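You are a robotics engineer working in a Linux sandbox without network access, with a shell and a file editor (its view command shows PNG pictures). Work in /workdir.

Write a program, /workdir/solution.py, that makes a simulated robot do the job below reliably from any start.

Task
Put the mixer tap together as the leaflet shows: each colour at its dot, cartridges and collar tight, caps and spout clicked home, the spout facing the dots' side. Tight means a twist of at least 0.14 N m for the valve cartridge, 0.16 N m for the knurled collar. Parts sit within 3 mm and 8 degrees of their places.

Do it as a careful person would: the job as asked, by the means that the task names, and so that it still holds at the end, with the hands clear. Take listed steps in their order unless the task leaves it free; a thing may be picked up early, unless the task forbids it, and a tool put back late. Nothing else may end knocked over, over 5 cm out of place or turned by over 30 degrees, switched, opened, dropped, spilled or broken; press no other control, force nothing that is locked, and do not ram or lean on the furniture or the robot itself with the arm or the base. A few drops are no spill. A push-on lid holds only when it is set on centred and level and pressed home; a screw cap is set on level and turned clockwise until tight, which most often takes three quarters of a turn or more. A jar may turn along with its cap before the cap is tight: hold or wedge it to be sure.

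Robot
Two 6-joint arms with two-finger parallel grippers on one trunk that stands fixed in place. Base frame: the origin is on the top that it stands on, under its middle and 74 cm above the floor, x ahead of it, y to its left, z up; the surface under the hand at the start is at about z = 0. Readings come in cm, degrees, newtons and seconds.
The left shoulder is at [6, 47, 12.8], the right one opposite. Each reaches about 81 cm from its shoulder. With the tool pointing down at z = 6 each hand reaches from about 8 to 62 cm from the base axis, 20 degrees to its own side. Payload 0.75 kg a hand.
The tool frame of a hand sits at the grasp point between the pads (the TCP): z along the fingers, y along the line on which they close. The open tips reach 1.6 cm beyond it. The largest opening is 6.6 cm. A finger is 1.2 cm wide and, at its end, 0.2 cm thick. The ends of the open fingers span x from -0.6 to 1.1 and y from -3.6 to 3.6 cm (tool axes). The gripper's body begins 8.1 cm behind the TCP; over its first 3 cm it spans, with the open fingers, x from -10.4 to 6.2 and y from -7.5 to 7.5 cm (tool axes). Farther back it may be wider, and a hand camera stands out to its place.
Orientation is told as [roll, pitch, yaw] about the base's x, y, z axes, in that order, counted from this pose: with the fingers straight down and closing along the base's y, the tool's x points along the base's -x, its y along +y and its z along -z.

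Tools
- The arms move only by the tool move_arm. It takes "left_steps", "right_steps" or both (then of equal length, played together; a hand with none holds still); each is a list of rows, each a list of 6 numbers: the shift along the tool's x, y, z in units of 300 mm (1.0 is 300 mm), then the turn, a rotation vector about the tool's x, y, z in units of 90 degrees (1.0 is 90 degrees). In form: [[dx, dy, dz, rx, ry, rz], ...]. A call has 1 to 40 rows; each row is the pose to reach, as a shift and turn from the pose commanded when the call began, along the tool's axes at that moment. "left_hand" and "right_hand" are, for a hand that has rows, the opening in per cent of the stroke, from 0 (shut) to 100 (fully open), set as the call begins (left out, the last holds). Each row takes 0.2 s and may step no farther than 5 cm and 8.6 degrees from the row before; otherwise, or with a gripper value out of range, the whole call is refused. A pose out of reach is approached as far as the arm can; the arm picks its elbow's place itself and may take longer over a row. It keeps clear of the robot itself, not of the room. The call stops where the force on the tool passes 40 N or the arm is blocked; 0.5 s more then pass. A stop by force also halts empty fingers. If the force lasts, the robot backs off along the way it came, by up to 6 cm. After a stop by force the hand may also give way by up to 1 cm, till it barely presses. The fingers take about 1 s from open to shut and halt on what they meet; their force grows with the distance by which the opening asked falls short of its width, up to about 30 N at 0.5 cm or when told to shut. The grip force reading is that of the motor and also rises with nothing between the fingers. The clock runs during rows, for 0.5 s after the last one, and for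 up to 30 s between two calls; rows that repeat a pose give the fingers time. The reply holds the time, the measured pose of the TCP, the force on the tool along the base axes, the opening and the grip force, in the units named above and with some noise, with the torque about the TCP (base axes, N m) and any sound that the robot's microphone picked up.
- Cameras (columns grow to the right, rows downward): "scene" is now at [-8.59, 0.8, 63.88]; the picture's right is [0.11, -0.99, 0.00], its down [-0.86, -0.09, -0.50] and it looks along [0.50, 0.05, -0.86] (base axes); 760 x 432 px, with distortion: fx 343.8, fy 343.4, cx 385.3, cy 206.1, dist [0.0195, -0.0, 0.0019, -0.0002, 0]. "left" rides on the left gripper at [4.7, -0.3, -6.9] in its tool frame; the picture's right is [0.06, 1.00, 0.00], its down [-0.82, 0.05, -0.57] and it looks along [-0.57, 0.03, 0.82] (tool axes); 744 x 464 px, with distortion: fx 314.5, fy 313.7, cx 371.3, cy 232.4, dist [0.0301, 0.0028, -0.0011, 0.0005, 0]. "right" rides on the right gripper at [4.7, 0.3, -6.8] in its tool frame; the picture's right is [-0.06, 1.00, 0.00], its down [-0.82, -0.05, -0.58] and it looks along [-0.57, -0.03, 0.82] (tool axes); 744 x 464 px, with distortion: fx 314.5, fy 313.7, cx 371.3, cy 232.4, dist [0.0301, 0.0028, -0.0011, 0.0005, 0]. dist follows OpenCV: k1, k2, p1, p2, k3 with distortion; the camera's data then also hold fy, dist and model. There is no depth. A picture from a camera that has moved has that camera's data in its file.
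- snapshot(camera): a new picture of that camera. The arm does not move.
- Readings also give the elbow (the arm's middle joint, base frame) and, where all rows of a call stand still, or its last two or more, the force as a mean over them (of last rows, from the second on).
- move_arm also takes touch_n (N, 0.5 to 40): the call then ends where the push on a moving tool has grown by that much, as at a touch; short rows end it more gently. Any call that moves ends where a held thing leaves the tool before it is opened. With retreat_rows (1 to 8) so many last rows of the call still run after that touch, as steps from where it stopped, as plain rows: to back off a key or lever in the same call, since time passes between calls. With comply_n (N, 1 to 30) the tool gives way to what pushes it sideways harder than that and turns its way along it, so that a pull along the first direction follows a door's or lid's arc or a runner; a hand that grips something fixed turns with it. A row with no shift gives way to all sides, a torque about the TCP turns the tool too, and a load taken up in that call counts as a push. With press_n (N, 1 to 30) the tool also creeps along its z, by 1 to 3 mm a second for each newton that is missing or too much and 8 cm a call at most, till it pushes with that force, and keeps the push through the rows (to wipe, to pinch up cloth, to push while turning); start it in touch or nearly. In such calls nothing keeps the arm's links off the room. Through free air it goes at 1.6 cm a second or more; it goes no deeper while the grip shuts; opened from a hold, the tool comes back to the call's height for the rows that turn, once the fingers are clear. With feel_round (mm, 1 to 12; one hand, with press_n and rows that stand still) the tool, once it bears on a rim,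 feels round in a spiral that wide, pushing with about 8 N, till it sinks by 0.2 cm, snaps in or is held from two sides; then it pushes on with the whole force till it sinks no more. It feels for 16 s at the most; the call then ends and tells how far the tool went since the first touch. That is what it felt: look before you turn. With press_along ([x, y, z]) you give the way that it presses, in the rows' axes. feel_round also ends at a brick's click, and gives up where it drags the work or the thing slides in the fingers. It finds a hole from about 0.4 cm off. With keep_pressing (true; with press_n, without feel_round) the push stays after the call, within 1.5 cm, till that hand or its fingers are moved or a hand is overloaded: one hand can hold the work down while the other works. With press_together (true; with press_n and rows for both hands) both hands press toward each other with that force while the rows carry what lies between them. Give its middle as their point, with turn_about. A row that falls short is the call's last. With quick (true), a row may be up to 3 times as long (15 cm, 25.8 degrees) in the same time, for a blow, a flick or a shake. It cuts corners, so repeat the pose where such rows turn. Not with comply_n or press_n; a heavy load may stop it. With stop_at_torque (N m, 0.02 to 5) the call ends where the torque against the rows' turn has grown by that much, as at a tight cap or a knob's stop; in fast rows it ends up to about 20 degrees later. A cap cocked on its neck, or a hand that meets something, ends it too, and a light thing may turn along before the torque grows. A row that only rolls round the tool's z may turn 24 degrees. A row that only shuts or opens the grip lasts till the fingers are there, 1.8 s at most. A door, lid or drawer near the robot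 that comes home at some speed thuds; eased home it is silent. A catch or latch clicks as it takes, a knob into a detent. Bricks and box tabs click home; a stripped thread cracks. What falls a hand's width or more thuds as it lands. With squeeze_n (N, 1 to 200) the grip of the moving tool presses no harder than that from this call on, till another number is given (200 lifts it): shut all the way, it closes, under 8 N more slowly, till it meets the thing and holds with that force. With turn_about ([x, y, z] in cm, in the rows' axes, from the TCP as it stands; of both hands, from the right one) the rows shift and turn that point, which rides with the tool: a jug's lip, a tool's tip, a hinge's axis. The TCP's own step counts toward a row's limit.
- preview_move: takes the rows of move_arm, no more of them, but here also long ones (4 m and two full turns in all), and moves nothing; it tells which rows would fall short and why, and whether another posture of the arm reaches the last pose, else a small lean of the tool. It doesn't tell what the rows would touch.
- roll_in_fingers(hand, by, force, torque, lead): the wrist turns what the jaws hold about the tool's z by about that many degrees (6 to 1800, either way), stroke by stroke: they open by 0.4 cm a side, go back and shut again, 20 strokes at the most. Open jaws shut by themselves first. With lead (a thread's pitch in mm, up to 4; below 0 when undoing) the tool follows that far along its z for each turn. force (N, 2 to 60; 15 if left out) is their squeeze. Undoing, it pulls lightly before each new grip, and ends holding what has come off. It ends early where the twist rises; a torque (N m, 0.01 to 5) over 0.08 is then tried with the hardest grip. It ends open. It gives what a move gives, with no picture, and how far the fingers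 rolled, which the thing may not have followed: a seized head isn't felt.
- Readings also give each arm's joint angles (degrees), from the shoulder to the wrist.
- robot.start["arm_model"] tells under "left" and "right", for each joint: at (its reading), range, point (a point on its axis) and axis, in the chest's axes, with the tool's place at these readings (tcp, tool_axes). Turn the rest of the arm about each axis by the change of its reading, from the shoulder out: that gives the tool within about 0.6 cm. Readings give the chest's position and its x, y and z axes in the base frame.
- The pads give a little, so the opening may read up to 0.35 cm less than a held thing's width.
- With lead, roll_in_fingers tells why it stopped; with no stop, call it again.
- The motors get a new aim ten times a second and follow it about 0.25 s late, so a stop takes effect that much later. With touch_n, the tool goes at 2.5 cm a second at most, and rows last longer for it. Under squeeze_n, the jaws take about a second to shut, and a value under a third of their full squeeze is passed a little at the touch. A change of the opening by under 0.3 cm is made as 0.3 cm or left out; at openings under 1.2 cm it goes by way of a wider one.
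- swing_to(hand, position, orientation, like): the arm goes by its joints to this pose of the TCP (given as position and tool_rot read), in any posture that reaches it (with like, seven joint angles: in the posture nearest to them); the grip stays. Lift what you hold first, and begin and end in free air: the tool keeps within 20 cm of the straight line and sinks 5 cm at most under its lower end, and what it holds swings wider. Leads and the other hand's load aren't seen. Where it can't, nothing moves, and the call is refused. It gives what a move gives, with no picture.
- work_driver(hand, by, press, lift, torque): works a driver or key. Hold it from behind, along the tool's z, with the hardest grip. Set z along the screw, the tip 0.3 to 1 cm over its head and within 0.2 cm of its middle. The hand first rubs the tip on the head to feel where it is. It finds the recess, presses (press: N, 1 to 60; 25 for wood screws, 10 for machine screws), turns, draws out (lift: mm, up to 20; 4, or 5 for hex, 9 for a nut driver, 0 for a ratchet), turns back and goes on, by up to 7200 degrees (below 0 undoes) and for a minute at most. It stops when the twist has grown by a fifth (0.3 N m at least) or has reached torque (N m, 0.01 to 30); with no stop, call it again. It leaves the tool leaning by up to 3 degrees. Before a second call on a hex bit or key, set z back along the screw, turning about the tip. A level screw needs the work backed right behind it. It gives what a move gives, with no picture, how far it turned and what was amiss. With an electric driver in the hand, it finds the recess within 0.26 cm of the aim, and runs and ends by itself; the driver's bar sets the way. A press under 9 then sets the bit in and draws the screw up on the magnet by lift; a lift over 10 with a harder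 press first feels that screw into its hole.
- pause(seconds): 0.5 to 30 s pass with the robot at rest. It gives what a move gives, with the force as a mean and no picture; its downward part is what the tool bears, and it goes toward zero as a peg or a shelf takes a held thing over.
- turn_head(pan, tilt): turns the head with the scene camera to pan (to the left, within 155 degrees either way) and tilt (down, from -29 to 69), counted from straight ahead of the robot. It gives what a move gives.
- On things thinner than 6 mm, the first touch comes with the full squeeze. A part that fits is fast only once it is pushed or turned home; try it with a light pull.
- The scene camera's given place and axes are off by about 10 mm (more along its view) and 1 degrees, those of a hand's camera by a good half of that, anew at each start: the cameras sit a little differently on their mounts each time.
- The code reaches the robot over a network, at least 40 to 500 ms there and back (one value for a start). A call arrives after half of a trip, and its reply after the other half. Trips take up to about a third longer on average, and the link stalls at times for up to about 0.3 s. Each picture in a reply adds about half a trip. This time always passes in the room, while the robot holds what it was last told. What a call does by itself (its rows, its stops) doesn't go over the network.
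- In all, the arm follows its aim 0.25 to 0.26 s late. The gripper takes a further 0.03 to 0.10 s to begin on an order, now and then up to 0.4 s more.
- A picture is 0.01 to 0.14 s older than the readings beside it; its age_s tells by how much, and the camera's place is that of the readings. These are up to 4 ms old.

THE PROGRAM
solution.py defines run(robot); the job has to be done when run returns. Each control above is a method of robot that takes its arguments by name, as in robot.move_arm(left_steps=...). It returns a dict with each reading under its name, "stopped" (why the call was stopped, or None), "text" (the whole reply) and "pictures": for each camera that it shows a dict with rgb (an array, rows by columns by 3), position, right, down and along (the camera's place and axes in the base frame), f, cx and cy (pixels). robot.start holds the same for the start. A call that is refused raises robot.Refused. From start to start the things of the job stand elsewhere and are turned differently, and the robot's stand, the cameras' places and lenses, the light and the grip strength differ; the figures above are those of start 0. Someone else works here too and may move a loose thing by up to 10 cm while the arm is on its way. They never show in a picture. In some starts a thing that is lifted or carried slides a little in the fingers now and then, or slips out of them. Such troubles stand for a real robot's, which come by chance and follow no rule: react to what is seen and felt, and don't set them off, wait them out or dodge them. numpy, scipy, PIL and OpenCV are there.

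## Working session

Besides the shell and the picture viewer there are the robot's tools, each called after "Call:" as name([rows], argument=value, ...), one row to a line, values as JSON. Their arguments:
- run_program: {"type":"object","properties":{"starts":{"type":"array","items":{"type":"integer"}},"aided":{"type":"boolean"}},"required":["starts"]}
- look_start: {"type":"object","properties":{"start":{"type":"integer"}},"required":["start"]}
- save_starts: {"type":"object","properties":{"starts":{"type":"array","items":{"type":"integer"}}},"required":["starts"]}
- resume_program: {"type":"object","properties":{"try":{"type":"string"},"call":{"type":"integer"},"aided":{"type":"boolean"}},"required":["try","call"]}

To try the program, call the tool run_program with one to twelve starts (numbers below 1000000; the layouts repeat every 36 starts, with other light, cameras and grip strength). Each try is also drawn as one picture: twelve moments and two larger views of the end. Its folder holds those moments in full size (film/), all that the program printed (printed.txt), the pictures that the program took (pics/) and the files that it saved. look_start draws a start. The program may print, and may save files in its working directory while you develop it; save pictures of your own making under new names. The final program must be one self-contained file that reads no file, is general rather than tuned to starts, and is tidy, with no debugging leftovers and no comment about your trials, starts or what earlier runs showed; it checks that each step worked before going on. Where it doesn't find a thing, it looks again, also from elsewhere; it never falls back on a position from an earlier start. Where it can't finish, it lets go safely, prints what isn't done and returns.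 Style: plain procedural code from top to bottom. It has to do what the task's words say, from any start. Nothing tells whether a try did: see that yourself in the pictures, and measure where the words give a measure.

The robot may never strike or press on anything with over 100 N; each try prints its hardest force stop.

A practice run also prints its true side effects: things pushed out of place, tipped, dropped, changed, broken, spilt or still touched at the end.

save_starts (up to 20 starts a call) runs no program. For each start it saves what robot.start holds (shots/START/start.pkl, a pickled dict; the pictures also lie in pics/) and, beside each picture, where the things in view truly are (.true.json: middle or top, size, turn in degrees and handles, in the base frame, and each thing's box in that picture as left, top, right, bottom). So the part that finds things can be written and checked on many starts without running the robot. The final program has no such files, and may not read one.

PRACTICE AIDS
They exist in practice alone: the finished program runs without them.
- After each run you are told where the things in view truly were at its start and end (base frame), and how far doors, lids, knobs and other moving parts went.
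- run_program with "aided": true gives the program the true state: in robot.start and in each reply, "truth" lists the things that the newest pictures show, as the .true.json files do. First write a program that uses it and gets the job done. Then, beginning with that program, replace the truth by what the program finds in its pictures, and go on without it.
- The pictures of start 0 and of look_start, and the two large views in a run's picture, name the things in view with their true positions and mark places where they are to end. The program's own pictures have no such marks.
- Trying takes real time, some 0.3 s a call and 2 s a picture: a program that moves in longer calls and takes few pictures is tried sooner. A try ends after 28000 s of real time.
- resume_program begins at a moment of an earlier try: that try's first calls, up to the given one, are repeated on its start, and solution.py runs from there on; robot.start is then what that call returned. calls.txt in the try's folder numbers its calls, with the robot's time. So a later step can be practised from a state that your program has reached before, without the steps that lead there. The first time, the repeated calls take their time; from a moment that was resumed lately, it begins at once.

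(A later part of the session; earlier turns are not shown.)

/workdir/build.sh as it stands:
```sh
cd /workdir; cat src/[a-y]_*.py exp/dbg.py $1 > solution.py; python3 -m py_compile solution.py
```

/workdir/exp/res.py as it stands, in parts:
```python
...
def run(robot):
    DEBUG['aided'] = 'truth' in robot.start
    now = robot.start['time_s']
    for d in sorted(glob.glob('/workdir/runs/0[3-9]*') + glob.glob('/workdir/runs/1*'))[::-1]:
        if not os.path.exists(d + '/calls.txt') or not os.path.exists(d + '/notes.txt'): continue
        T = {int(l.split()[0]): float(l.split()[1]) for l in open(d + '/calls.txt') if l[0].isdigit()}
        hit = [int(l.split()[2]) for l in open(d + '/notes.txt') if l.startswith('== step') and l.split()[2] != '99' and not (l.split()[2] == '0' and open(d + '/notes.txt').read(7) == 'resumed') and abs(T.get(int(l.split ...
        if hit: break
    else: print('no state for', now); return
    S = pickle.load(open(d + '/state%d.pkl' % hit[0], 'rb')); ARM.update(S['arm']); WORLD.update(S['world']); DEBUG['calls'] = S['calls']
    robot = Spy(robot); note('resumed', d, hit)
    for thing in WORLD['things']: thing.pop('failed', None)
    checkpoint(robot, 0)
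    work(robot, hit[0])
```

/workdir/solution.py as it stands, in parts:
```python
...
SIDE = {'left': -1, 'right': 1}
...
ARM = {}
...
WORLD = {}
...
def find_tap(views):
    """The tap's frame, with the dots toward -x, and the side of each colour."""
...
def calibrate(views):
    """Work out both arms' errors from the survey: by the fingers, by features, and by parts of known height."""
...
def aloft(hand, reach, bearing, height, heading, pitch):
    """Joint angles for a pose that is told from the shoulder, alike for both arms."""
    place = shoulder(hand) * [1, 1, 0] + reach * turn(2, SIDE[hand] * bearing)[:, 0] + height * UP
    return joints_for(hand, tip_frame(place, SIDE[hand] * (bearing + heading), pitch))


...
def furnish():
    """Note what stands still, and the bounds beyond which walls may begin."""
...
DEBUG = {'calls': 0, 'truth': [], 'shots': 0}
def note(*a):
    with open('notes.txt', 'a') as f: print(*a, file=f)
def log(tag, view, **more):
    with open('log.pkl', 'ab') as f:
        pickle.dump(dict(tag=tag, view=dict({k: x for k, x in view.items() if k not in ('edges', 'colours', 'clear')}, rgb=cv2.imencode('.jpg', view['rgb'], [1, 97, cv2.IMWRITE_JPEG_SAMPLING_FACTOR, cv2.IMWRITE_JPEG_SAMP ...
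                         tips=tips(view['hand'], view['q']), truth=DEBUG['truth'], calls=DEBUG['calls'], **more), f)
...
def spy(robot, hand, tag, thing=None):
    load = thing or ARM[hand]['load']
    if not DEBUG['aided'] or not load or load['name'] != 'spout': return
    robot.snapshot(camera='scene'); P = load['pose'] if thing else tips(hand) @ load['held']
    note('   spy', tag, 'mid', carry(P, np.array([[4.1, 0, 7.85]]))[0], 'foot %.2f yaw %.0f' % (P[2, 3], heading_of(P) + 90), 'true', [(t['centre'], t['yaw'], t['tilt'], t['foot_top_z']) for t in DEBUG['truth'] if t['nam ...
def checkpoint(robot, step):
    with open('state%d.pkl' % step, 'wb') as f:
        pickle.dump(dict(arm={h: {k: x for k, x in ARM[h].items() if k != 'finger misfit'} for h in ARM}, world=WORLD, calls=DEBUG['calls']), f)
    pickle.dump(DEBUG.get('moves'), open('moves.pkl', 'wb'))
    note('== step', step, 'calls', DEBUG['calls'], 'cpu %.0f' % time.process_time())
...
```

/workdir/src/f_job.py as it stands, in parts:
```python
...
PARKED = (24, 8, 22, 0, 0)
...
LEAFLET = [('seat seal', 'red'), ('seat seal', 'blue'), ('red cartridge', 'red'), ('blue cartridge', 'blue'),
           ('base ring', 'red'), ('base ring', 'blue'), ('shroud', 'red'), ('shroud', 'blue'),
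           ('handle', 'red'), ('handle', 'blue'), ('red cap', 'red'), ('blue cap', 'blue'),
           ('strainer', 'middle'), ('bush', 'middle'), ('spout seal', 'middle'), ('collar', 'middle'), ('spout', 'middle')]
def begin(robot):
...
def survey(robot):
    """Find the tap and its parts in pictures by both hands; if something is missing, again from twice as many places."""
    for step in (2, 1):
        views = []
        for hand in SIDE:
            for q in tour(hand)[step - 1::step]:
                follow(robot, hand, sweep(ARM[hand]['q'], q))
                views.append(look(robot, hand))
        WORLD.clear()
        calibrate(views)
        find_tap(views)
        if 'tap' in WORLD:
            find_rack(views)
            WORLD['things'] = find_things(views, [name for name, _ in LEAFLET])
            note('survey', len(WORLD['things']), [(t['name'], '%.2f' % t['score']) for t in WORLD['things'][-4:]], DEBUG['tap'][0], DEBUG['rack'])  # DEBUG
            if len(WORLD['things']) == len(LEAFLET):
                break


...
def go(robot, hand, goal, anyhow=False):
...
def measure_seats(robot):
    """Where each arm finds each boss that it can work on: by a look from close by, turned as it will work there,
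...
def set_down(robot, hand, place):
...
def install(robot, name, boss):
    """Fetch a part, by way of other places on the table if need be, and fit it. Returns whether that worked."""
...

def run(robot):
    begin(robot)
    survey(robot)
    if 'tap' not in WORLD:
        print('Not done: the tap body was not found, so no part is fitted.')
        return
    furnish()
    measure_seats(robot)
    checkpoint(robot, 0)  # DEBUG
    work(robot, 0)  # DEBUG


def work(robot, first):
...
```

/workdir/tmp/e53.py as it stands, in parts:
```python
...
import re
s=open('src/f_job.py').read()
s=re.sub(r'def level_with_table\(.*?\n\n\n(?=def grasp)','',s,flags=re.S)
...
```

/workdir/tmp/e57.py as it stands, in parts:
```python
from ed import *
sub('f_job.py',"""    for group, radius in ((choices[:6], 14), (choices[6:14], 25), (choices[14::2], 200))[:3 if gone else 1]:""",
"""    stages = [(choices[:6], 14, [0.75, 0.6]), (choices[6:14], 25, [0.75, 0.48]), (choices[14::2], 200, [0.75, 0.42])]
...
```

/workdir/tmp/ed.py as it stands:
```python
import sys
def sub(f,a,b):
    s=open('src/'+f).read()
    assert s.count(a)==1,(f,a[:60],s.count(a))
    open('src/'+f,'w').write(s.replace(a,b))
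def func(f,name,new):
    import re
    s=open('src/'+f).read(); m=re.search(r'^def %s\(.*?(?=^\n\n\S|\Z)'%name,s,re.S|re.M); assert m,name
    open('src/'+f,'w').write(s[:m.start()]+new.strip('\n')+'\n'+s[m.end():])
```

```bash
cd /workdir; cat > tmp/e58.py <<'EOF'
from ed import *
import re
s=open('src/f_job.py').read()
s=s[:s.index('def run(robot):')]+'''def withdraw(robot):
    """Put back whatever a hand still holds, and take both hands clear of the work."""
    for hand in SIDE:
        if ARM[hand]['load']:
            set_down(robot, hand, ARM[hand]['load']['pose'])
    for hand in SIDE:
        go(robot, hand, aloft(hand, *PARKED), anyhow=True)


def run(robot):
    steps = list(LEAFLET)
    try:
        begin(robot)
        survey(robot)
        if 'things' in WORLD:
            furnish()
            measure_seats(robot)
            checkpoint(robot, 0)  # DEBUG
            if 'work' in globals(): return work(robot, 0)  # DEBUG
            while steps and install(robot, *steps[0]):
                steps.pop(0)
                checkpoint(robot, len(LEAFLET) - len(steps))  # DEBUG
            if steps: checkpoint(robot, 99)  # DEBUG
        else:
            print('The tap body was not found.')
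    except (robot.Refused, ValueError) as error:
        print('The work was broken off:', error)
        import traceback; traceback.print_exc()  # DEBUG
    if 'fixtures' in WORLD:
        with suppress(robot.Refused):
            withdraw(robot)
    if steps:
        print('Not done:', '; '.join(f'{name} at the {boss} boss' for name, boss in steps))
'''
open('src/f_job.py','w').write(s)
sub('f_job.py',"""        calibrate(views)
        find_tap(views)
        if 'tap' in WORLD:""","""        with suppress(ValueError, IndexError):  # too few features to work with
            calibrate(views)
            find_tap(views)
        if 'tap' in WORLD:""")
EOF
PYTHONPATH=tmp python3 tmp/e58.py
python3 - <<'EOF'
s=open('exp/res.py').read()
s=s.replace("    work(robot, hit[0])","""    for step, (name, boss) in list(enumerate(LEAFLET))[hit[0]:]:
        if not install(robot, name, boss):
            print('Not done', name, boss); checkpoint(robot, 99); break
        checkpoint(robot, step + 1)
    withdraw(robot)""")
open('exp/res.py','w').write(s)
EOF
cat > final.sh <<'EOF'
cd /workdir; cat src/[a-y]_*.py | grep -v "# DEBUG$" > solution.py; python3 -m py_compile solution.py; grep -n "DEBUG\|note(\|log(\|spy(\|inject" solution.py | grep -v "np.log"; wc solution.py
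EOF
sh final.sh; cat src/b_calib.py
```

```text
355:# Mean and spread of log(red / green), log(green / blue) and log brightness, as compared with the table.
 1613 10719 83725 solution.py


# ---------------------------------------------------------------- cameras

FOCAL = 314
FINGER_EDGES = np.array([[[0.87, 0.155, 1.67], [1.52, 1.62, -1.6]],
                         [[0.87, -0.01, 1.67], [-0.12, -0.015, 1.66]],
                         [[-0.12, -0.015, 1.66], [-1.32, 0.32, -1.6]]])


def stated_pose(picture):
    U, _, V = np.linalg.svd(np.array([picture['right'], picture['down'], picture['along']]).T)
    return frame(U @ V, picture['position'])


def look(robot, hand):
    """A picture by a hand's camera, together with its lens and the place that it was taken from."""
    arm, picture = ARM[hand], robot.snapshot(camera=hand)['pictures'][hand]
    arm['q'] = inverse(hand, stated_pose(picture) @ np.linalg.inv(arm['stated mount']))
    return {'hand': hand, 'q': arm['q'], 'width': arm['width'], 'T': flange(hand, arm['q']) @ arm['mount'],
            'rgb': np.ascontiguousarray(picture['rgb']), 'focal': np.array([picture['f'], picture.get('fy', picture['f'])]),
            'centre': np.array([picture['cx'], picture['cy']]), 'dist': np.array(picture.get('dist', [0] * 5), float)}


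def project(view, points, T=None):
    T = view['T'] if T is None else T
    P = (points - T[:3, 3]) @ T[:3, :3]
    u = np.clip(P[..., :2] / np.maximum(P[..., 2:], 0.1), -3, 3)
    k1, k2, p1, p2 = view['dist'][:4]
    r = (u ** 2).sum(-1, keepdims=True)
    u = u * (1 + k1 * r + k2 * r * r + 2 * (u * [p2, p1]).sum(-1, keepdims=True)) + r * [p2, p1]
    return u * view['focal'] + view['centre']


def undistort(view, pixels):
    K = np.c_[np.r_[np.diag(view['focal']), [[0, 0]]], np.r_[view['centre'], 1]]
    return cv2.undistortPoints(np.array(pixels, float).reshape(-1, 1, 2), K, view['dist']).reshape(-1, 2)


def sample(image, pixels):
    flat = pixels.reshape(-1, 2)
    grid = np.zeros((len(flat) // 256 + 1, 256, 2), np.float32)
    grid.reshape(-1, 2)[:len(flat)] = flat
    values = cv2.remap(image, grid, None, cv2.INTER_NEAREST if image.dtype == np.uint8 else cv2.INTER_LINEAR)
    return values.reshape((-1,) + image.shape[2:])[:len(flat)].reshape(pixels.shape[:-1] + image.shape[2:])


def finger_edges(width, shares):
    """Points on the edges of both fingers that a hand camera sees in outline: finger, edge, point, xyz."""
    points = FINGER_EDGES[:, None, 0] + np.array(shares)[:, None] * (FINGER_EDGES[:, None, 1] - FINGER_EDGES[:, None, 0])
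    return np.array([(points + [0, width / 2, 0]) * [1, side, 1] for side in (-1, 1)])


def clear_pixels(view, margin=4):
    """1 where the picture shows something other than the camera's own fingers."""
    mask = np.ones(view['rgb'].shape[:2], np.uint8)
    for outer, _, inner in project(view, finger_edges(view['width'], [0, 1]), ARM[view['hand']]['mount']):
        beyond = [edge[0] + 1500 * (edge[1] - edge[0]) / length(edge[1] - edge[0]) for edge in (inner, outer)]
        cv2.fillPoly(mask, [np.array([outer[0], inner[0]] + beyond, np.int32)], 0)
    return cv2.erode(mask, np.ones((2 * margin + 1, 2 * margin + 1), np.uint8))


def sight_fingers(hand, views):
    """Find how the camera sits on the hand from the outline of the open fingers."""
    view, stated = views[0], ARM[hand]['stated mount']
    mean = np.mean([np.log(v['rgb'].mean(2) + 20) for v in views], 0).astype(np.float32)
    shares = np.linspace(0.1, 0.9, 14)
    points = finger_edges(FULL_OPENING, shares)
    along = project(view, finger_edges(FULL_OPENING, shares + 0.01), stated) - project(view, points, stated)
    outward = along[..., ::-1] * [1, -1] / length(along)[..., None] * np.outer([1, -1], [-1, 1, 1])[..., None, None]
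    points, outward = points.reshape(-1, 3), outward.reshape(-1, 2)
    shifts = np.stack(np.meshgrid(*[np.arange(-1.6, 1.61, 0.1)] * 2, np.arange(-3.6, 3.61, 0.3)), -1).reshape(-1, 3)
    shifts = shifts @ stated[:3, :3].T
    pixels = project(view, points - shifts[:, None], stated)
    soft = cv2.GaussianBlur(mean, (0, 0), 3)
    contrast = np.minimum(sample(soft, pixels - 5 * outward), sample(soft, pixels + 5 * outward)) > 0
    contrast = contrast * np.clip(sample(soft, pixels + 5 * outward) - sample(soft, pixels - 5 * outward), -1, 1)
    x = np.r_[shifts[contrast.sum(1).argmax()], 0, 0, 0]
    soft = np.exp(cv2.GaussianBlur(mean, (0, 0), 1))
    for reach in (12, 6, 3):
        pixels, steps = project(view, points, stated_with(hand, x)), np.arange(-reach, reach + 0.01, 0.1)
        rise = cv2.GaussianBlur(np.gradient(sample(soft, pixels[:, None] + steps[:, None] * outward[:, None]), axis=1), (0, 0), 5, sigmaY=0.01)
        edge = pixels + steps[rise.argmax(1), None] * outward

        def misfit(x, edge=edge):
            return ((project(view, points, stated_with(hand, x)) - edge) * outward).sum(1)
        x = least_squares(lambda x: np.r_[misfit(x), x / [3, 3, 3, 1, 1, 1]], x, loss='cauchy', f_scale=reach / 6).x
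    good = np.abs(misfit(x)) < 0.8
    ARM[hand].update({'errors': np.r_[np.zeros(12), x], 'mount': stated_with(hand, x), 'finger misfit': lambda x: misfit(x)[good]})


def stated_with(hand, x):
    stated = ARM[hand]['stated mount']
    return frame(twist(x)[:3, :3] @ stated[:3, :3], stated[:3, 3] + x[:3])


def match_features(views):
    """Features seen in three views or more: a row for each sighting, with view, feature and direction."""
    sift, spots, looks = cv2.SIFT_create(1800, contrastThreshold=0.008, edgeThreshold=8, enable_precise_upscale=True), [], []
    for view in views:
        keys, words = sift.detectAndCompute(cv2.cvtColor(view['rgb'], cv2.COLOR_RGB2GRAY), clear_pixels(view, 9))
        spots.append(undistort(view, [key.pt for key in keys]))
        looks.append(np.sqrt(words / np.maximum(words.sum(1, keepdims=True), 1)))
    first, links = np.cumsum([0] + [len(s) for s in spots]), []
    for i in range(len(views)):
        for j in range(i):
            alike = looks[i] @ looks[j].T
            a, b = np.arange(len(alike)), alike.argmax(1)
            best, mutual = alike[a, b], alike.max(0)[b]
            alike[a, b] = 0
            keep = (best >= mutual) & (1 - best < 0.52 * (1 - alike.max(1)))
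            a, b = a[keep], b[keep]
            if len(a) >= 15:
                fits = cv2.findEssentialMat(spots[i][a], spots[j][b], np.eye(3), cv2.RANSAC, 0.999, 1 / FOCAL, 300)[1]
                if fits is not None and fits.sum() >= 15:
                    links.append(np.c_[first[i] + a, first[j] + b][fits[:, 0] > 0])
    links = np.concatenate(links)
    feature = connected_components(coo_matrix((np.ones(len(links)), links.T), (first[-1],) * 2), directed=False)[1]
    seen_in = np.repeat(np.arange(len(views)), np.diff(first))
    sightings = np.bincount(feature)
    distinct = np.bincount(np.unique(np.c_[feature, seen_in], axis=0)[:, 0])
    keep = ((sightings >= 3) & (sightings == distinct))[feature]
    return np.c_[seen_in, feature, np.concatenate(spots)][keep]


def camera_poses(views, x):
    """Where the views were taken, given the errors x: for each arm those of its base, its joints and its camera."""
    poses, q = np.zeros((len(views), 4, 4)), np.array([view['q'] for view in views])
    for hand, part in zip(SIDE, x.reshape(2, 18)):
        ARM[hand].update(errors=part, base=frame(p=shoulder(hand)) @ twist(part[:6]) @ frame(p=-shoulder(hand)),
                         offset=part[6:12], mount=stated_with(hand, part[12:]))
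        own = [view['hand'] == hand for view in views]
        poses[own] = flange(hand, q[own]) @ ARM[hand]['mount']
    return poses


def adjust(views, sightings, heights):
    """Bundle adjustment of both arms' errors. Some features lie at known heights.
    Returns the places of the features that were found well."""
    seen_in, directions = sightings[:, 0].astype(int), sightings[:, 2:]
    names, feature = np.unique(sightings[:, 1], return_inverse=True)
    known, level = np.isin(names, list(heights)), np.array([heights.get(name, 0.0) for name in names])
    spread = np.tile([.3, .3, .5, .5, .5, .5, .01, 1, 1, 3, 2, 4, 3, 3, 3, .7, .7, .7], 2)

    def prior(x):
        return np.r_[x / spread, ARM['left']['finger misfit'](x[12:18]) / 0.4, ARM['right']['finger misfit'](x[30:]) / 0.4]
    x = np.r_[ARM['left']['errors'], ARM['right']['errors']]
    T, points = camera_poses(views, x)[seen_in], np.zeros((len(names), 3))
    rays = np.einsum('nij,nj->ni', T[:, :3, :3], np.c_[directions, np.ones(len(T))])
    points[feature] = T[:, :3, 3] + rays * (T[:, 2, 3] / np.maximum(-rays[:, 2], 0.2))[:, None]
    gather = coo_matrix((np.ones(len(T)), (feature, np.arange(len(T))))).tocsr()
    for step in range(36):
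        scale, nudges = max(30 * 0.8 ** step, 0.5), x + np.eye(len(x)) * 1e-4
        moved = np.array([camera_poses(views, nudge) for nudge in nudges])
        T = camera_poses(views, x)
        turns = Rotation.from_matrix((moved[..., :3, :3] @ np.swapaxes(T[:, :3, :3], 1, 2)).reshape(-1, 3, 3)).as_rotvec()
        motion = np.concatenate([moved[..., :3, 3] - T[:, :3, 3], turns.reshape(len(x), -1, 3)], -1).transpose(1, 2, 0) / 1e-4
        R, sight = T[seen_in, :3, :3], points[feature] - T[seen_in, :3, 3]
        P = np.einsum('nji,nj->ni', R, sight)
        depth = np.maximum(P[:, 2:], 3)
        miss = FOCAL * (P[:, :2] / depth - directions)
        weight = 2.5 / np.sqrt(1 + (length(miss) / (scale + known[feature])) ** 2)
        by_point = np.concatenate([np.broadcast_to(np.eye(2), (len(P), 2, 2)), -(P[:, :2] / depth)[..., None]], 2)
        by_point = by_point * (FOCAL * weight / depth[:, 0])[:, None, None] @ np.swapaxes(R, 1, 2)
        by_x = np.concatenate([-by_point, np.cross(by_point, sight[:, None])], 2) @ motion[seen_in]
        miss = miss * weight[:, None]
        V, W, g = [(gather @ (np.swapaxes(by_point, 1, 2) @ M).reshape(len(P), -1)).reshape(len(names), 3, -1)
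                   for M in (by_point, by_x, miss[..., None])]
        above = points[:, 2] - level
        firmness = known * 100 / (scale ** 2 + (3 * above) ** 2)
        V[:, 2, 2] += firmness
        g[:, 2, 0] += firmness * above
        V = np.linalg.inv(V + 0.02 * np.eye(3))
        A = np.r_[by_x.reshape(-1, len(x)), (np.array([prior(nudge) for nudge in nudges]) - prior(x)).T / 1e-4]
        Y, W = (V @ W).reshape(-1, len(x)), W.reshape(-1, len(x))
        change = np.linalg.solve(A.T @ A - W.T @ Y, Y.T @ g.ravel() - A.T @ np.r_[miss.ravel(), prior(x)])
        points -= np.clip((V @ g)[..., 0] + (Y @ change).reshape(-1, 3), -8, 8)
        x = x + change
    for view, T in zip(views, camera_poses(views, x)):
        view['T'] = T
    DEBUG.update(x=x, error=length(miss) / weight, seen_in=seen_in, known=known[feature], points=points, above=above[known])  # DEBUG
    return points[(gather @ (length(miss) / weight > 1.5) == 0) & (np.trace(V, axis1=1, axis2=2) < 0.5)]
```

```bash
cd /workdir; sh build.sh; cp solution.py tmp/sol056.py; rm -rf tmp/src056; cp -r src tmp/src056
```

```text
(no output)
```

Call:
run_program(starts=[113,114,115,116,117,118,119,120,121,122,123,124])

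```text
start 113: the program ran to its end; ended at 2306 s after 1296 calls; force stops 0; side effects: none; picture: runs/056_start113/film.png
truly, at the start (base frame, cm): seat seal middle [19.8, 19.5, 0.4], turned -52.0 degrees; base ring middle [59.1, 43.0, 0.4], turned 168.0 degrees; valve shroud middle [27.0, 30.3, 1.7], turned -124.0 degrees; cross handle middle [22.1, 39.1, 0.8], turned 90.0 degrees; seat seal middle [28.1, -22.4, 0.4], turned -39.0 degrees; base ring middle [11.9, 11.2, 0.4], turned -154.0 degrees; valve shroud middle [36.2, -28.3, 1.7], turned -160.0 degrees; cross handle middle [35.6, -6.6, 0.8], turned 110.0 degrees; flow strainer middle [32.8, 48.0, 0.4], turned 64.0 degrees; spout bush middle [6.1, -24.7, 0.7], turned -25.0 degrees; spout seal middle [47.0, 4.1, 0.4], turned -62.0 degrees; valve cartridge middle [49.4, 31.9, 1.4], turned -65.0 degrees; index cap middle [40.6, -14.0, 0.6], turned 130.0 degrees; valve cartridge middle [40.0, 59.6, 1.4], turned 106.0 degrees; index cap middle [35.7, 30.3, 0.6], turned -11.0 degrees; knurled collar middle [48.0, 52.1, 0.9], turned 119.0 degrees
truly, at the end (base frame, cm): base ring middle [34.5, 20.6, 4.8], turned 60.0 degrees; valve shroud middle [34.5, 20.6, 6.9], turned -137.0 degrees; cross handle middle [34.5, 20.5, 9.4], turned 90.0 degrees; base ring middle [34.6, 5.4, 4.8], turned 149.0 degrees; valve shroud middle [34.6, 5.4, 6.9], turned -118.0 degrees; cross handle middle [34.5, 5.5, 9.4], turned -90.0 degrees; index cap middle [34.5, 20.5, 10.9], turned -79.0 degrees; index cap middle [34.5, 5.5, 10.9], turned 4.0 degrees; knurled collar middle [34.5, 13.0, 7.1], turned 60.0 degrees; tap spout middle [30.4, 13.0, 13.2], turned -90.0 degrees

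start 114: the program ran to its end; ended at 2149 s after 1224 calls; force stops 0; side effects: none; picture: runs/056_start114/film.png
truly, at the start (base frame, cm): seat seal middle [14.9, 4.5, 0.4], turned -93.0 degrees; base ring middle [21.8, 41.6, 0.4], turned -54.0 degrees; valve shroud middle [51.1, 42.6, 1.7], turned -102.0 degrees; cross handle middle [36.7, 47.2, 0.8], turned -89.0 degrees; seat seal middle [11.2, -8.2, 0.4], turned -156.0 degrees; base ring middle [54.4, -29.6, 0.4], turned -170.0 degrees; valve shroud middle [46.7, -8.0, 1.7], turned -141.0 degrees; cross handle middle [10.3, -29.6, 0.8], turned -75.0 degrees; flow strainer middle [23.5, 19.9, 0.4], turned -87.0 degrees; spout bush middle [44.2, 15.8, 0.7], turned 31.0 degrees; spout seal middle [20.4, 26.1, 0.4], turned -137.0 degrees; valve cartridge middle [36.9, 24.1, 1.4], turned 22.0 degrees; index cap middle [26.9, -17.8, 0.6], turned -58.0 degrees; valve cartridge middle [50.0, 34.0, 1.4], turned 49.0 degrees; index cap middle [29.3, 30.0, 0.6], turned -9.0 degrees; knurled collar middle [37.7, 36.3, 0.9], turned -76.0 degrees
truly, at the end (base frame, cm): base ring middle [34.5, 10.5, 4.8], turned -90.0 degrees; valve shroud middle [34.4, 10.5, 6.9], turned -147.0 degrees; cross handle middle [34.5, 10.5, 9.4], turned -90.0 degrees; base ring middle [34.5, -4.5, 4.8], turned -112.0 degrees; valve shroud middle [34.6, -4.4, 6.9], turned -151.0 degrees; cross handle middle [34.5, -4.5, 9.4], turned -89.0 degrees; index cap middle [34.5, 10.5, 10.9], turned 0.0 degrees; index cap middle [34.5, -4.5, 11.0], turned -69.0 degrees; knurled collar middle [34.5, 3.0, 7.1], turned -107.0 degrees; tap spout middle [30.4, 3.2, 13.2], turned -93.0 degrees

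start 115: the program ran to its end; ended at 2149 s after 1214 calls; force stops 0; side effects: none; picture: runs/056_start115/film.png
truly, at the start (base frame, cm): seat seal middle [34.9, 44.3, 0.4], turned -148.0 degrees; base ring middle [40.9, 2.0, 0.4], turned 34.0 degrees; valve shroud middle [3.6, 32.3, 1.7], turned 130.0 degrees; cross handle middle [13.4, 14.9, 0.8], turned -162.0 degrees; seat seal middle [41.1, -5.5, 0.4], turned 161.0 degrees; base ring middle [0.0, -16.7, 0.4], turned -168.0 degrees; valve shroud middle [41.9, -13.0, 1.7], turned 160.0 degrees; cross handle middle [3.9, -32.1, 0.8], turned 172.0 degrees; flow strainer middle [14.3, 5.6, 0.4], turned 45.0 degrees; spout bush middle [26.7, -20.8, 0.7], turned 119.0 degrees; spout seal middle [16.1, -13.3, 0.4], turned -54.0 degrees; valve cartridge middle [44.2, 9.9, 1.4], turned -91.0 degrees; index cap middle [25.8, -29.5, 0.6], turned 38.0 degrees; valve cartridge middle [44.5, 31.3, 1.3], turned 52.0 degrees; index cap middle [9.4, 22.8, 0.6], turned -55.0 degrees; knurled collar middle [26.9, 25.7, 0.9], turned -68.0 degrees
truly, at the end (base frame, cm): base ring middle [29.5, 5.5, 4.8], turned 49.0 degrees; valve shroud middle [29.6, 5.5, 6.9], turned 129.0 degrees; cross handle middle [29.5, 5.5, 9.4], turned -180.0 degrees; base ring middle [29.5, -9.6, 4.8], turned -115.0 degrees; valve shroud middle [29.6, -9.5, 6.9], turned 159.0 degrees; cross handle middle [29.5, -9.5, 9.4], turned -90.0 degrees; flow strainer middle [14.3, 5.6, 0.4], turned 45.0 degrees; spout bush middle [26.7, -20.8, 0.7], turned 119.0 degrees; spout seal middle [16.1, -13.3, 0.4], turned -54.0 degrees; index cap middle [29.5, 5.5, 10.9], turned 54.0 degrees; valve cartridge middle [29.5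, -9.5, 8.1], turned 55.0 degrees; index cap middle [65.2, -40.3, 0.9], turned 5.0 degrees; knurled collar middle [26.9, 25.7, 0.9], turned -68.0 degrees; tap spout middle [40.0, -28.5, 7.7], turned 0.0 degrees
Not done: blue cap at the blue boss; strainer at the middle boss; bush at the middle boss; spout seal at the middle boss; collar at the middle boss; spout at the middle boss

start 116: the program ran to its end; ended at 2305 s after 1307 calls; force stops 0; side effects: none; picture: runs/056_start116/film.png
truly, at the start (base frame, cm): seat seal middle [19.2, 11.8, 0.4], turned -80.0 degrees; base ring middle [60.5, 34.6, 0.4], turned 81.0 degrees; valve shroud middle [46.9, 7.8, 1.7], turned 132.0 degrees; cross handle middle [19.1, 39.5, 0.8], turned -159.0 degrees; seat seal middle [43.0, -9.2, 0.4], turned 136.0 degrees; base ring middle [18.7, -35.0, 0.4], turned 112.0 degrees; valve shroud middle [24.5, -22.0, 1.7], turned -116.0 degrees; cross handle middle [21.1, -8.4, 0.8], turned -23.0 degrees; flow strainer middle [44.5, 1.1, 0.4], turned -56.0 degrees; spout bush middle [13.7, -19.5, 0.7], turned 123.0 degrees; spout seal middle [11.6, 21.1, 0.4], turned 117.0 degrees; valve cartridge middle [49.0, 18.3, 1.4], turned -118.0 degrees; index cap middle [35.0, -17.1, 0.6], turned 115.0 degrees; valve cartridge middle [49.4, 27.9, 1.4], turned -140.0 degrees; index cap middle [21.9, 22.8, 0.6], turned -110.0 degrees; knurled collar middle [30.3, 24.6, 0.9], turned 96.0 degrees
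truly, at the end (base frame, cm): base ring middle [34.6, 10.5, 4.8], turned -27.0 degrees; valve shroud middle [34.5, 10.5, 6.9], turned 91.0 degrees; cross handle middle [34.5, 10.6, 9.4], turned -90.0 degrees; base ring middle [34.5, -4.6, 4.8], turned 121.0 degrees; valve shroud middle [34.5, -4.5, 6.9], turned -118.0 degrees; cross handle middle [34.4, -4.5, 9.4], turned 0.0 degrees; index cap middle [34.5, 10.5, 10.9], turned -153.0 degrees; index cap middle [34.5, -4.5, 10.9], turned -172.0 degrees; knurled collar middle [34.5, 3.0, 7.1], turned 65.0 degrees; tap spout middle [30.4, 3.1, 13.2], turned -91.0 degrees

start 117: the program ran to its end; ended at 2900 s after 1284 calls; force stops 0; side effects: none; picture: runs/056_start117/film.png
truly, at the start (base frame, cm): seat seal middle [29.3, 44.8, 0.4], turned 54.0 degrees; base ring middle [6.8, 12.9, 0.4], turned 96.0 degrees; valve shroud middle [24.2, 25.2, 1.7], turned -104.0 degrees; cross handle middle [37.2, 21.6, 0.8], turned -60.0 degrees; seat seal middle [25.1, -18.8, 0.4], turned -74.0 degrees; base ring middle [44.7, -10.5, 0.4], turned -144.0 degrees; valve shroud middle [23.1, -1.2, 1.7], turned -109.0 degrees; cross handle middle [23.2, -11.5, 0.8], turned 65.0 degrees; flow strainer middle [39.8, 28.5, 0.4], turned 98.0 degrees; spout bush middle [52.3, -21.6, 0.7], turned -45.0 degrees; spout seal middle [24.6, 17.2, 0.4], turned -100.0 degrees; valve cartridge middle [43.6, 12.3, 1.4], turned -48.0 degrees; index cap middle [11.6, -12.5, 0.6], turned 91.0 degrees; valve cartridge middle [53.3, 30.4, 1.4], turned 97.0 degrees; index cap middle [20.5, 15.3, 0.6], turned -92.0 degrees; knurled collar middle [28.1, 36.5, 0.9], turned -55.0 degrees
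truly, at the end (base frame, cm): base ring middle [34.6, 10.5, 4.8], turned 51.0 degrees; valve shroud middle [34.5, 10.5, 6.9], turned -92.0 degrees; cross handle middle [34.5, 10.5, 9.4], turned -90.0 degrees; base ring middle [34.6, -4.5, 4.8], turned -145.0 degrees; valve shroud middle [34.6, -4.4, 6.9], turned -122.0 degrees; cross handle middle [34.5, -4.6, 9.4], turned 1.0 degrees; index cap middle [34.5, 10.5, 10.9], turned 75.0 degrees; index cap middle [34.5, -4.5, 10.9], turned -47.0 degrees; knurled collar middle [34.5, 3.0, 7.1], turned -124.0 degrees; tap spout middle [30.4, 3.0, 13.2], turned -90.0 degrees

start 118: the program ran to its end; ended at 2265 s after 1293 calls; force stops 0; side effects: none; picture: runs/056_start118/film.png
truly, at the start (base frame, cm): seat seal middle [44.0, 4.6, 0.4], turned -106.0 degrees; base ring middle [25.4, 16.5, 0.4], turned 70.0 degrees; valve shroud middle [10.2, 9.0, 1.7], turned 98.0 degrees; cross handle middle [22.8, 34.8, 0.8], turned 157.0 degrees; seat seal middle [17.1, -11.9, 0.4], turned -167.0 degrees; base ring middle [21.9, -5.9, 0.4], turned -67.0 degrees; valve shroud middle [37.5, -14.5, 1.7], turned -76.0 degrees; cross handle middle [33.5, -24.7, 0.8], turned -93.0 degrees; flow strainer middle [48.5, 2.4, 0.4], turned 149.0 degrees; spout bush middle [21.5, -16.9, 0.7], turned -99.0 degrees; spout seal middle [31.2, 50.8, 0.4], turned 162.0 degrees; valve cartridge middle [48.7, 27.8, 1.4], turned -110.0 degrees; index cap middle [15.7, -18.6, 0.6], turned 78.0 degrees; valve cartridge middle [48.2, 42.1, 1.4], turned -58.0 degrees; index cap middle [19.7, 24.2, 0.6], turned -169.0 degrees; knurled collar middle [38.7, 39.9, 0.9], turned 106.0 degrees
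truly, at the end (base frame, cm): base ring middle [34.5, 10.6, 4.8], turned 26.0 degrees; valve shroud middle [34.6, 10.5, 6.9], turned 49.0 degrees; cross handle middle [34.5, 10.5, 9.4], turned 180.0 degrees; base ring middle [34.5, -4.5, 4.8], turned -86.0 degrees; valve shroud middle [34.5, -4.5, 6.9], turned -30.0 degrees; cross handle middle [34.5, -4.5, 9.4], turned 180.0 degrees; index cap middle [34.5, 10.5, 10.9], turned 121.0 degrees; index cap middle [34.5, -4.5, 10.9], turned -170.0 degrees; knurled collar middle [34.5, 3.0, 7.1], turned 18.0 degrees; tap spout middle [30.4, 3.1, 13.2], turned -91.0 degrees

start 119: the program crashed; ended at 1978 s after 1081 calls; force stops 0; side effects: none; picture: runs/056_start119/film.png
truly, at the start (base frame, cm): seat seal middle [18.0, 13.8, 0.4], turned 168.0 degrees; base ring middle [20.4, 45.8, 0.4], turned -176.0 degrees; valve shroud middle [49.3, 15.9, 1.7], turned 160.0 degrees; cross handle middle [10.9, 26.6, 0.8], turned -100.0 degrees; seat seal middle [38.8, -16.4, 0.4], turned -142.0 degrees; base ring middle [24.7, -9.3, 0.4], turned -149.0 degrees; valve shroud middle [17.2, -10.5, 1.7], turned 112.0 degrees; cross handle middle [37.0, -34.7, 0.8], turned -7.0 degrees; flow strainer middle [18.9, -3.0, 0.4], turned -92.0 degrees; spout bush middle [32.6, -24.6, 0.7], turned -134.0 degrees; spout seal middle [38.0, 34.1, 0.4], turned 150.0 degrees; valve cartridge middle [41.0, 13.8, 1.4], turned -119.0 degrees; index cap middle [24.4, -19.8, 0.6], turned -109.0 degrees; valve cartridge middle [50.7, 23.0, 1.4], turned -95.0 degrees; index cap middle [28.0, 20.6, 0.6], turned 144.0 degrees; knurled collar middle [36.5, 28.1, 0.9], turned -1.0 degrees
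truly, at the end (base frame, cm): base ring middle [34.5, 10.5, 4.8], turned 138.0 degrees; valve shroud middle [34.5, 10.6, 6.9], turned 163.0 degrees; cross handle middle [34.5, 10.5, 9.4], turned -90.0 degrees; base ring middle [34.6, -4.4, 4.8], turned -90.0 degrees; valve shroud middle [34.5, -4.4, 6.9], turned 40.0 degrees; cross handle middle [34.5, -4.5, 9.4], turned 90.0 degrees; flow strainer middle [34.5, 2.9, 4.8], turned -175.0 degrees; spout bush middle [34.6, 3.0, 5.9], turned -120.0 degrees; spout seal middle [34.6, 3.1, 7.0], turned 90.0 degrees; index cap middle [34.5, 10.5, 10.9], turned -80.0 degrees; index cap middle [34.5, -4.5, 10.9], turned 67.0 degrees; knurled collar middle [36.5, 28.1, 0.9], turned -1.0 degrees; tap spout middle [45.0, -23.5, 7.7], turned 0.0 degrees; mixer tap leaflet middle [63.4, 3.0, 13.3], turned -90.0 degrees
Traceback (most recent call last):
  File "solution.py", line 1727, in run
    plain_run(Spy(robot))
    ~~~~~~~~~^^^^^^^^^^^^
  File "solution.py", line 1668, in run
    while steps and install(robot, *steps[0]):
                    ~~~~~~~^^^^^^^^^^^^^^^^^^
  File "solution.py", line 1640, in install
    if lifted and move['place'] is None and insert(robot, hand, boss, move['angle']):
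                                            ~~~~~~^^^^^^^^^^^^^^^^^^^^^^^^^^^^^^^^^^
  File "solution.py", line 1438, in insert
    if not work_down(robot, hand, seat):
           ~~~~~~~~~^^^^^^^^^^^^^^^^^^^
  File "solution.py", line 1405, in work_down
    check_load(robot, hand)
    ~~~~~~~~~~^^^^^^^^^^^^^
  File "solution.py", line 1302, in check_load
    match = cv2.filter2D(likeness_in_hand(robot, hand), -1, load['first look'], borderType=cv2.BORDER_CONSTANT)
                         ~~~~~~~~~~~~~~~~^^^^^^^^^^^^^
  File "solution.py", line 1293, in likeness_in_hand
    squash = np.diag([1, (ARM[hand]['width'] + 0.1) / PARTS['spout seal']['width'] if load['name'] == 'spout seal' else 1, 1, 1])
                                                                                      ~~~~^^^^^^^^
TypeError: 'NoneType' object is not subscriptable

start 120: the program ran to its end; ended at 2501 s after 1396 calls; force stops 0; side effects: none; picture: runs/056_start120/film.png
truly, at the start (base frame, cm): seat seal middle [14.0, 9.3, 0.4], turned -15.0 degrees; base ring middle [-2.7, 30.6, 0.4], turned 140.0 degrees; valve shroud middle [8.0, 7.4, 1.7], turned -11.0 degrees; cross handle middle [25.0, 35.5, 0.8], turned 15.0 degrees; seat seal middle [37.6, -11.6, 0.4], turned 120.0 degrees; base ring middle [21.3, -20.4, 0.4], turned -83.0 degrees; valve shroud middle [33.3, -33.6, 1.7], turned -3.0 degrees; cross handle middle [11.5, -22.9, 0.8], turned 72.0 degrees; flow strainer middle [0.3, 20.4, 0.4], turned -159.0 degrees; spout bush middle [11.0, -12.8, 0.7], turned 117.0 degrees; spout seal middle [39.5, -3.3, 0.4], turned -156.0 degrees; valve cartridge middle [39.7, 8.0, 1.4], turned 135.0 degrees; index cap middle [27.9, -27.0, 0.6], turned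 -5.0 degrees; valve cartridge middle [48.9, 33.0, 1.4], turned -32.0 degrees; index cap middle [18.0, 10.2, 0.6], turned -14.0 degrees; knurled collar middle [29.4, 26.0, 0.9], turned -78.0 degrees
truly, at the end (base frame, cm): base ring middle [29.5, 5.5, 4.8], turned -168.0 degrees; valve shroud middle [29.5, 5.5, 6.9], turned -72.0 degrees; cross handle middle [29.4, 5.5, 9.4], turned 1.0 degrees; base ring middle [29.6, -9.4, 4.8], turned -119.0 degrees; valve shroud middle [29.5, -9.5, 6.9], turned 154.0 degrees; cross handle middle [29.4, -9.5, 9.4], turned 87.0 degrees; spout seal middle [29.6, -2.0, 7.0], turned -151.0 degrees; index cap middle [29.5, 5.5, 10.9], turned 28.0 degrees; index cap middle [29.5, -9.5, 10.9], turned -14.0 degrees; knurled collar middle [29.5, -2.0, 7.1], turned -136.0 degrees; tap spout middle [25.4, -2.1, 13.2], turned -88.0 degrees

start 121: the program ran to its end; ended at 2097 s after 1215 calls; force stops 0; side effects: none; picture: runs/056_start121/film.png
truly, at the start (base frame, cm): seat seal middle [25.9, 16.7, 0.4], turned 111.0 degrees; base ring middle [29.3, 40.7, 0.4], turned -95.0 degrees; valve shroud middle [37.5, 45.7, 1.7], turned -164.0 degrees; cross handle middle [33.2, 15.8, 0.8], turned -90.0 degrees; seat seal middle [14.0, -18.9, 0.4], turned 41.0 degrees; base ring middle [24.0, -13.5, 0.4], turned 64.0 degrees; valve shroud middle [45.6, -39.6, 1.7], turned -127.0 degrees; cross handle middle [21.5, -29.8, 0.8], turned -15.0 degrees; flow strainer middle [45.6, -0.1, 0.4], turned -88.0 degrees; spout bush middle [22.0, -20.1, 0.7], turned 53.0 degrees; spout seal middle [8.9, 1.5, 0.4], turned 139.0 degrees; valve cartridge middle [43.2, 12.0, 1.4], turned 44.0 degrees; index cap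 middle [39.7, -34.2, 0.6], turned 50.0 degrees; valve cartridge middle [49.0, 29.7, 1.4], turned -113.0 degrees; index cap middle [14.8, 4.4, 0.6], turned 178.0 degrees; knurled collar middle [37.7, 26.3, 0.9], turned 31.0 degrees
truly, at the end (base frame, cm): base ring middle [34.5, 5.4, 4.8], turned -121.0 degrees; valve shroud middle [34.5, 5.6, 6.9], turned 150.0 degrees; cross handle middle [34.5, 5.6, 9.4], turned -90.0 degrees; base ring middle [34.5, -9.6, 4.8], turned 120.0 degrees; valve shroud middle [34.6, -9.4, 6.9], turned -58.0 degrees; cross handle middle [34.5, -9.5, 9.4], turned 0.0 degrees; spout seal middle [34.5, -2.0, 7.0], turned 179.0 degrees; index cap middle [34.5, 5.5, 11.0], turned -161.0 degrees; index cap middle [34.5, -9.5, 10.9], turned -120.0 degrees; knurled collar middle [34.5, -2.0, 7.1], turned -87.0 degrees; tap spout middle [30.4, -2.0, 13.2], turned -89.0 degrees

start 122: the program crashed; ended at 2274 s after 1117 calls; force stops 0; side effects: none; picture: runs/056_start122/film.png
truly, at the start (base frame, cm): seat seal middle [18.7, 19.5, 0.4], turned 24.0 degrees; base ring middle [-1.1, 22.7, 0.4], turned 176.0 degrees; valve shroud middle [33.8, -6.6, 1.7], turned 60.0 degrees; cross handle middle [11.8, 10.0, 0.8], turned -68.0 degrees; seat seal middle [36.0, -0.2, 0.4], turned -54.0 degrees; base ring middle [21.4, -29.9, 0.4], turned 150.0 degrees; valve shroud middle [13.0, -28.8, 1.7], turned 35.0 degrees; cross handle middle [21.8, -19.2, 0.8], turned -173.0 degrees; flow strainer middle [17.4, 42.3, 0.4], turned 79.0 degrees; spout bush middle [6.7, -4.7, 0.7], turned -101.0 degrees; spout seal middle [28.6, 20.8, 0.4], turned 166.0 degrees; valve cartridge middle [39.3, 15.7, 1.4], turned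 -20.0 degrees; index cap middle [14.6, -35.3, 0.6], turned 59.0 degrees; valve cartridge middle [24.1, 26.6, 1.4], turned 12.0 degrees; index cap middle [4.3, 12.0, 0.6], turned -78.0 degrees; knurled collar middle [43.8, 28.2, 0.9], turned 69.0 degrees
truly, at the end (base frame, cm): base ring middle [24.5, 5.6, 4.8], turned 91.0 degrees; valve shroud middle [24.5, 5.5, 6.9], turned 79.0 degrees; cross handle middle [24.5, 5.5, 9.4], turned 90.0 degrees; base ring middle [24.6, -9.5, 4.8], turned 150.0 degrees; valve shroud middle [24.5, -9.4, 6.9], turned 3.0 degrees; cross handle middle [24.5, -9.5, 9.4], turned -179.0 degrees; flow strainer middle [24.5, -2.0, 4.8], turned 54.0 degrees; spout bush middle [24.4, -2.0, 5.9], turned -136.0 degrees; spout seal middle [24.6, -1.9, 7.0], turned -180.0 degrees; index cap middle [24.5, 5.5, 10.9], turned 44.0 degrees; index cap middle [24.5, -9.5, 10.9], turned -32.0 degrees; tap spout middle [35.0, -28.5, 7.7], turned 0.0 degrees; mixer tap leaflet middle [53.4, -2.0, 13.3], turned -90.0 degrees
Traceback (most recent call last):
  File "solution.py", line 1727, in run
    plain_run(Spy(robot))
    ~~~~~~~~~^^^^^^^^^^^^
  File "solution.py", line 1668, in run
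    while steps and install(robot, *steps[0]):
                    ~~~~~~~^^^^^^^^^^^^^^^^^^
  File "solution.py", line 1640, in install
    if lifted and move['place'] is None and insert(robot, hand, boss, move['angle']):
                                            ~~~~~~^^^^^^^^^^^^^^^^^^^^^^^^^^^^^^^^^^
  File "solution.py", line 1438, in insert
    if not work_down(robot, hand, seat):
           ~~~~~~~~~^^^^^^^^^^^^^^^^^^^
  File "solution.py", line 1405, in work_down
    check_load(robot, hand)
    ~~~~~~~~~~^^^^^^^^^^^^^
  File "solution.py", line 1302, in check_load
    match = cv2.filter2D(likeness_in_hand(robot, hand), -1, load['first look'], borderType=cv2.BORDER_CONSTANT)
                         ~~~~~~~~~~~~~~~~^^^^^^^^^^^^^
  File "solution.py", line 1293, in likeness_in_hand
    squash = np.diag([1, (ARM[hand]['width'] + 0.1) / PARTS['spout seal']['width'] if load['name'] == 'spout seal' else 1, 1, 1])
                                                                                      ~~~~^^^^^^^^
TypeError: 'NoneType' object is not subscriptable

start 123: the program crashed; ended at 2203 s after 1008 calls; force stops 0; side effects: none; picture: runs/056_start123/film.png
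truly, at the start (base frame, cm): seat seal middle [31.4, 32.5, 0.4], turned -173.0 degrees; base ring middle [45.2, 4.9, 0.4], turned -2.0 degrees; valve shroud middle [22.5, 47.7, 1.7], turned -82.0 degrees; cross handle middle [52.9, 42.8, 0.8], turned -1.0 degrees; seat seal middle [26.9, -13.6, 0.4], turned 121.0 degrees; base ring middle [23.9, 1.8, 0.4], turned 42.0 degrees; valve shroud middle [14.1, 2.3, 1.7], turned -150.0 degrees; cross handle middle [16.4, -34.5, 0.8], turned 34.0 degrees; flow strainer middle [21.5, 32.0, 0.4], turned -24.0 degrees; spout bush middle [50.0, -28.5, 0.7], turned -136.0 degrees; spout seal middle [25.8, 26.3, 0.4], turned -73.0 degrees; valve cartridge middle [39.5, 23.6, 2.9], turned -92.0 degrees; index cap middle [33.3, -19.7, 0.6], turned -4.0 degrees; valve cartridge middle [49.8, 24.8, 1.4], turned 107.0 degrees; index cap middle [7.8, 9.8, 0.6], turned 135.0 degrees; knurled collar middle [40.4, 31.3, 0.9], turned -73.0 degrees
truly, at the end (base frame, cm): base ring middle [34.5, 10.5, 4.8], turned -1.0 degrees; valve shroud middle [34.5, 10.5, 6.9], turned -121.0 degrees; cross handle middle [34.5, 10.5, 9.4], turned 1.0 degrees; base ring middle [34.5, -4.6, 4.8], turned 72.0 degrees; valve shroud middle [34.6, -4.5, 6.9], turned -92.0 degrees; cross handle middle [34.5, -4.5, 9.4], turned 0.0 degrees; flow strainer middle [34.5, 3.0, 4.8], turned -18.0 degrees; spout bush middle [34.5, 2.9, 5.9], turned -165.0 degrees; spout seal middle [34.5, 3.0, 7.0], turned -67.0 degrees; index cap middle [34.5, 10.5, 10.9], turned 70.0 degrees; index cap middle [34.5, -4.5, 10.9], turned -165.0 degrees; knurled collar middle [40.4, 31.3, 0.9], turned -73.0 degrees; tap spout middle [45.0, -23.5, 7.7], turned 0.0 degrees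; mixer tap leaflet middle [63.4, 3.0, 13.3], turned -90.0 degrees
Traceback (most recent call last):
  File "solution.py", line 1727, in run
    plain_run(Spy(robot))
    ~~~~~~~~~^^^^^^^^^^^^
  File "solution.py", line 1668, in run
    while steps and install(robot, *steps[0]):
                    ~~~~~~~^^^^^^^^^^^^^^^^^^
  File "solution.py", line 1640, in install
    if lifted and move['place'] is None and insert(robot, hand, boss, move['angle']):
                                            ~~~~~~^^^^^^^^^^^^^^^^^^^^^^^^^^^^^^^^^^
  File "solution.py", line 1438, in insert
    if not work_down(robot, hand, seat):
           ~~~~~~~~~^^^^^^^^^^^^^^^^^^^
  File "solution.py", line 1405, in work_down
    check_load(robot, hand)
    ~~~~~~~~~~^^^^^^^^^^^^^
  File "solution.py", line 1302, in check_load
    match = cv2.filter2D(likeness_in_hand(robot, hand), -1, load['first look'], borderType=cv2.BORDER_CONSTANT)
                         ~~~~~~~~~~~~~~~~^^^^^^^^^^^^^
  File "solution.py", line 1293, in likeness_in_hand
    squash = np.diag([1, (ARM[hand]['width'] + 0.1) / PARTS['spout seal']['width'] if load['name'] == 'spout seal' else 1, 1, 1])
                                                                                      ~~~~^^^^^^^^
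TypeError: 'NoneType' object is not subscriptable

start 124: the program ran to its end; ended at 2223 s after 1252 calls; force stops 0; side effects: none; picture: runs/056_start124/film.png
truly, at the start (base frame, cm): seat seal middle [12.8, 5.8, 0.4], turned 114.0 degrees; base ring middle [41.2, 16.6, 0.4], turned -171.0 degrees; valve shroud middle [19.6, 11.9, 1.7], turned 63.0 degrees; cross handle middle [23.2, 31.9, 0.8], turned -169.0 degrees; seat seal middle [18.7, -4.6, 0.4], turned -80.0 degrees; base ring middle [15.5, -12.0, 0.4], turned 62.0 degrees; valve shroud middle [20.6, 2.1, 1.7], turned 124.0 degrees; cross handle middle [26.1, -10.1, 0.8], turned -91.0 degrees; flow strainer middle [49.2, 1.3, 0.4], turned 135.0 degrees; spout bush middle [43.6, -35.8, 0.7], turned -42.0 degrees; spout seal middle [47.3, 40.9, 0.4], turned 127.0 degrees; valve cartridge middle [49.2, 17.3, 1.4], turned 133.0 degrees; index cap middle [25.5, -19.5, 0.6], turned 112.0 degrees; valve cartridge middle [48.8, 33.1, 1.4], turned 0.0 degrees; index cap middle [10.8, 17.7, 0.6], turned -98.0 degrees; knurled collar middle [31.4, 23.0, 0.9], turned -50.0 degrees
truly, at the end (base frame, cm): base ring middle [34.6, 10.5, 4.8], turned 144.0 degrees; valve shroud middle [34.6, 10.5, 6.9], turned 80.0 degrees; cross handle middle [34.5, 10.5, 9.4], turned -180.0 degrees; base ring middle [34.5, -4.5, 4.8], turned 77.0 degrees; valve shroud middle [34.5, -4.5, 6.9], turned 121.0 degrees; cross handle middle [34.5, -4.5, 9.4], turned -90.0 degrees; index cap middle [34.5, 10.5, 10.9], turned 142.0 degrees; index cap middle [34.5, -4.5, 10.9], turned -85.0 degrees; knurled collar middle [34.5, 3.0, 7.1], turned -161.0 degrees; tap spout middle [30.4, 3.1, 13.2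], turned -92.0 degrees
```

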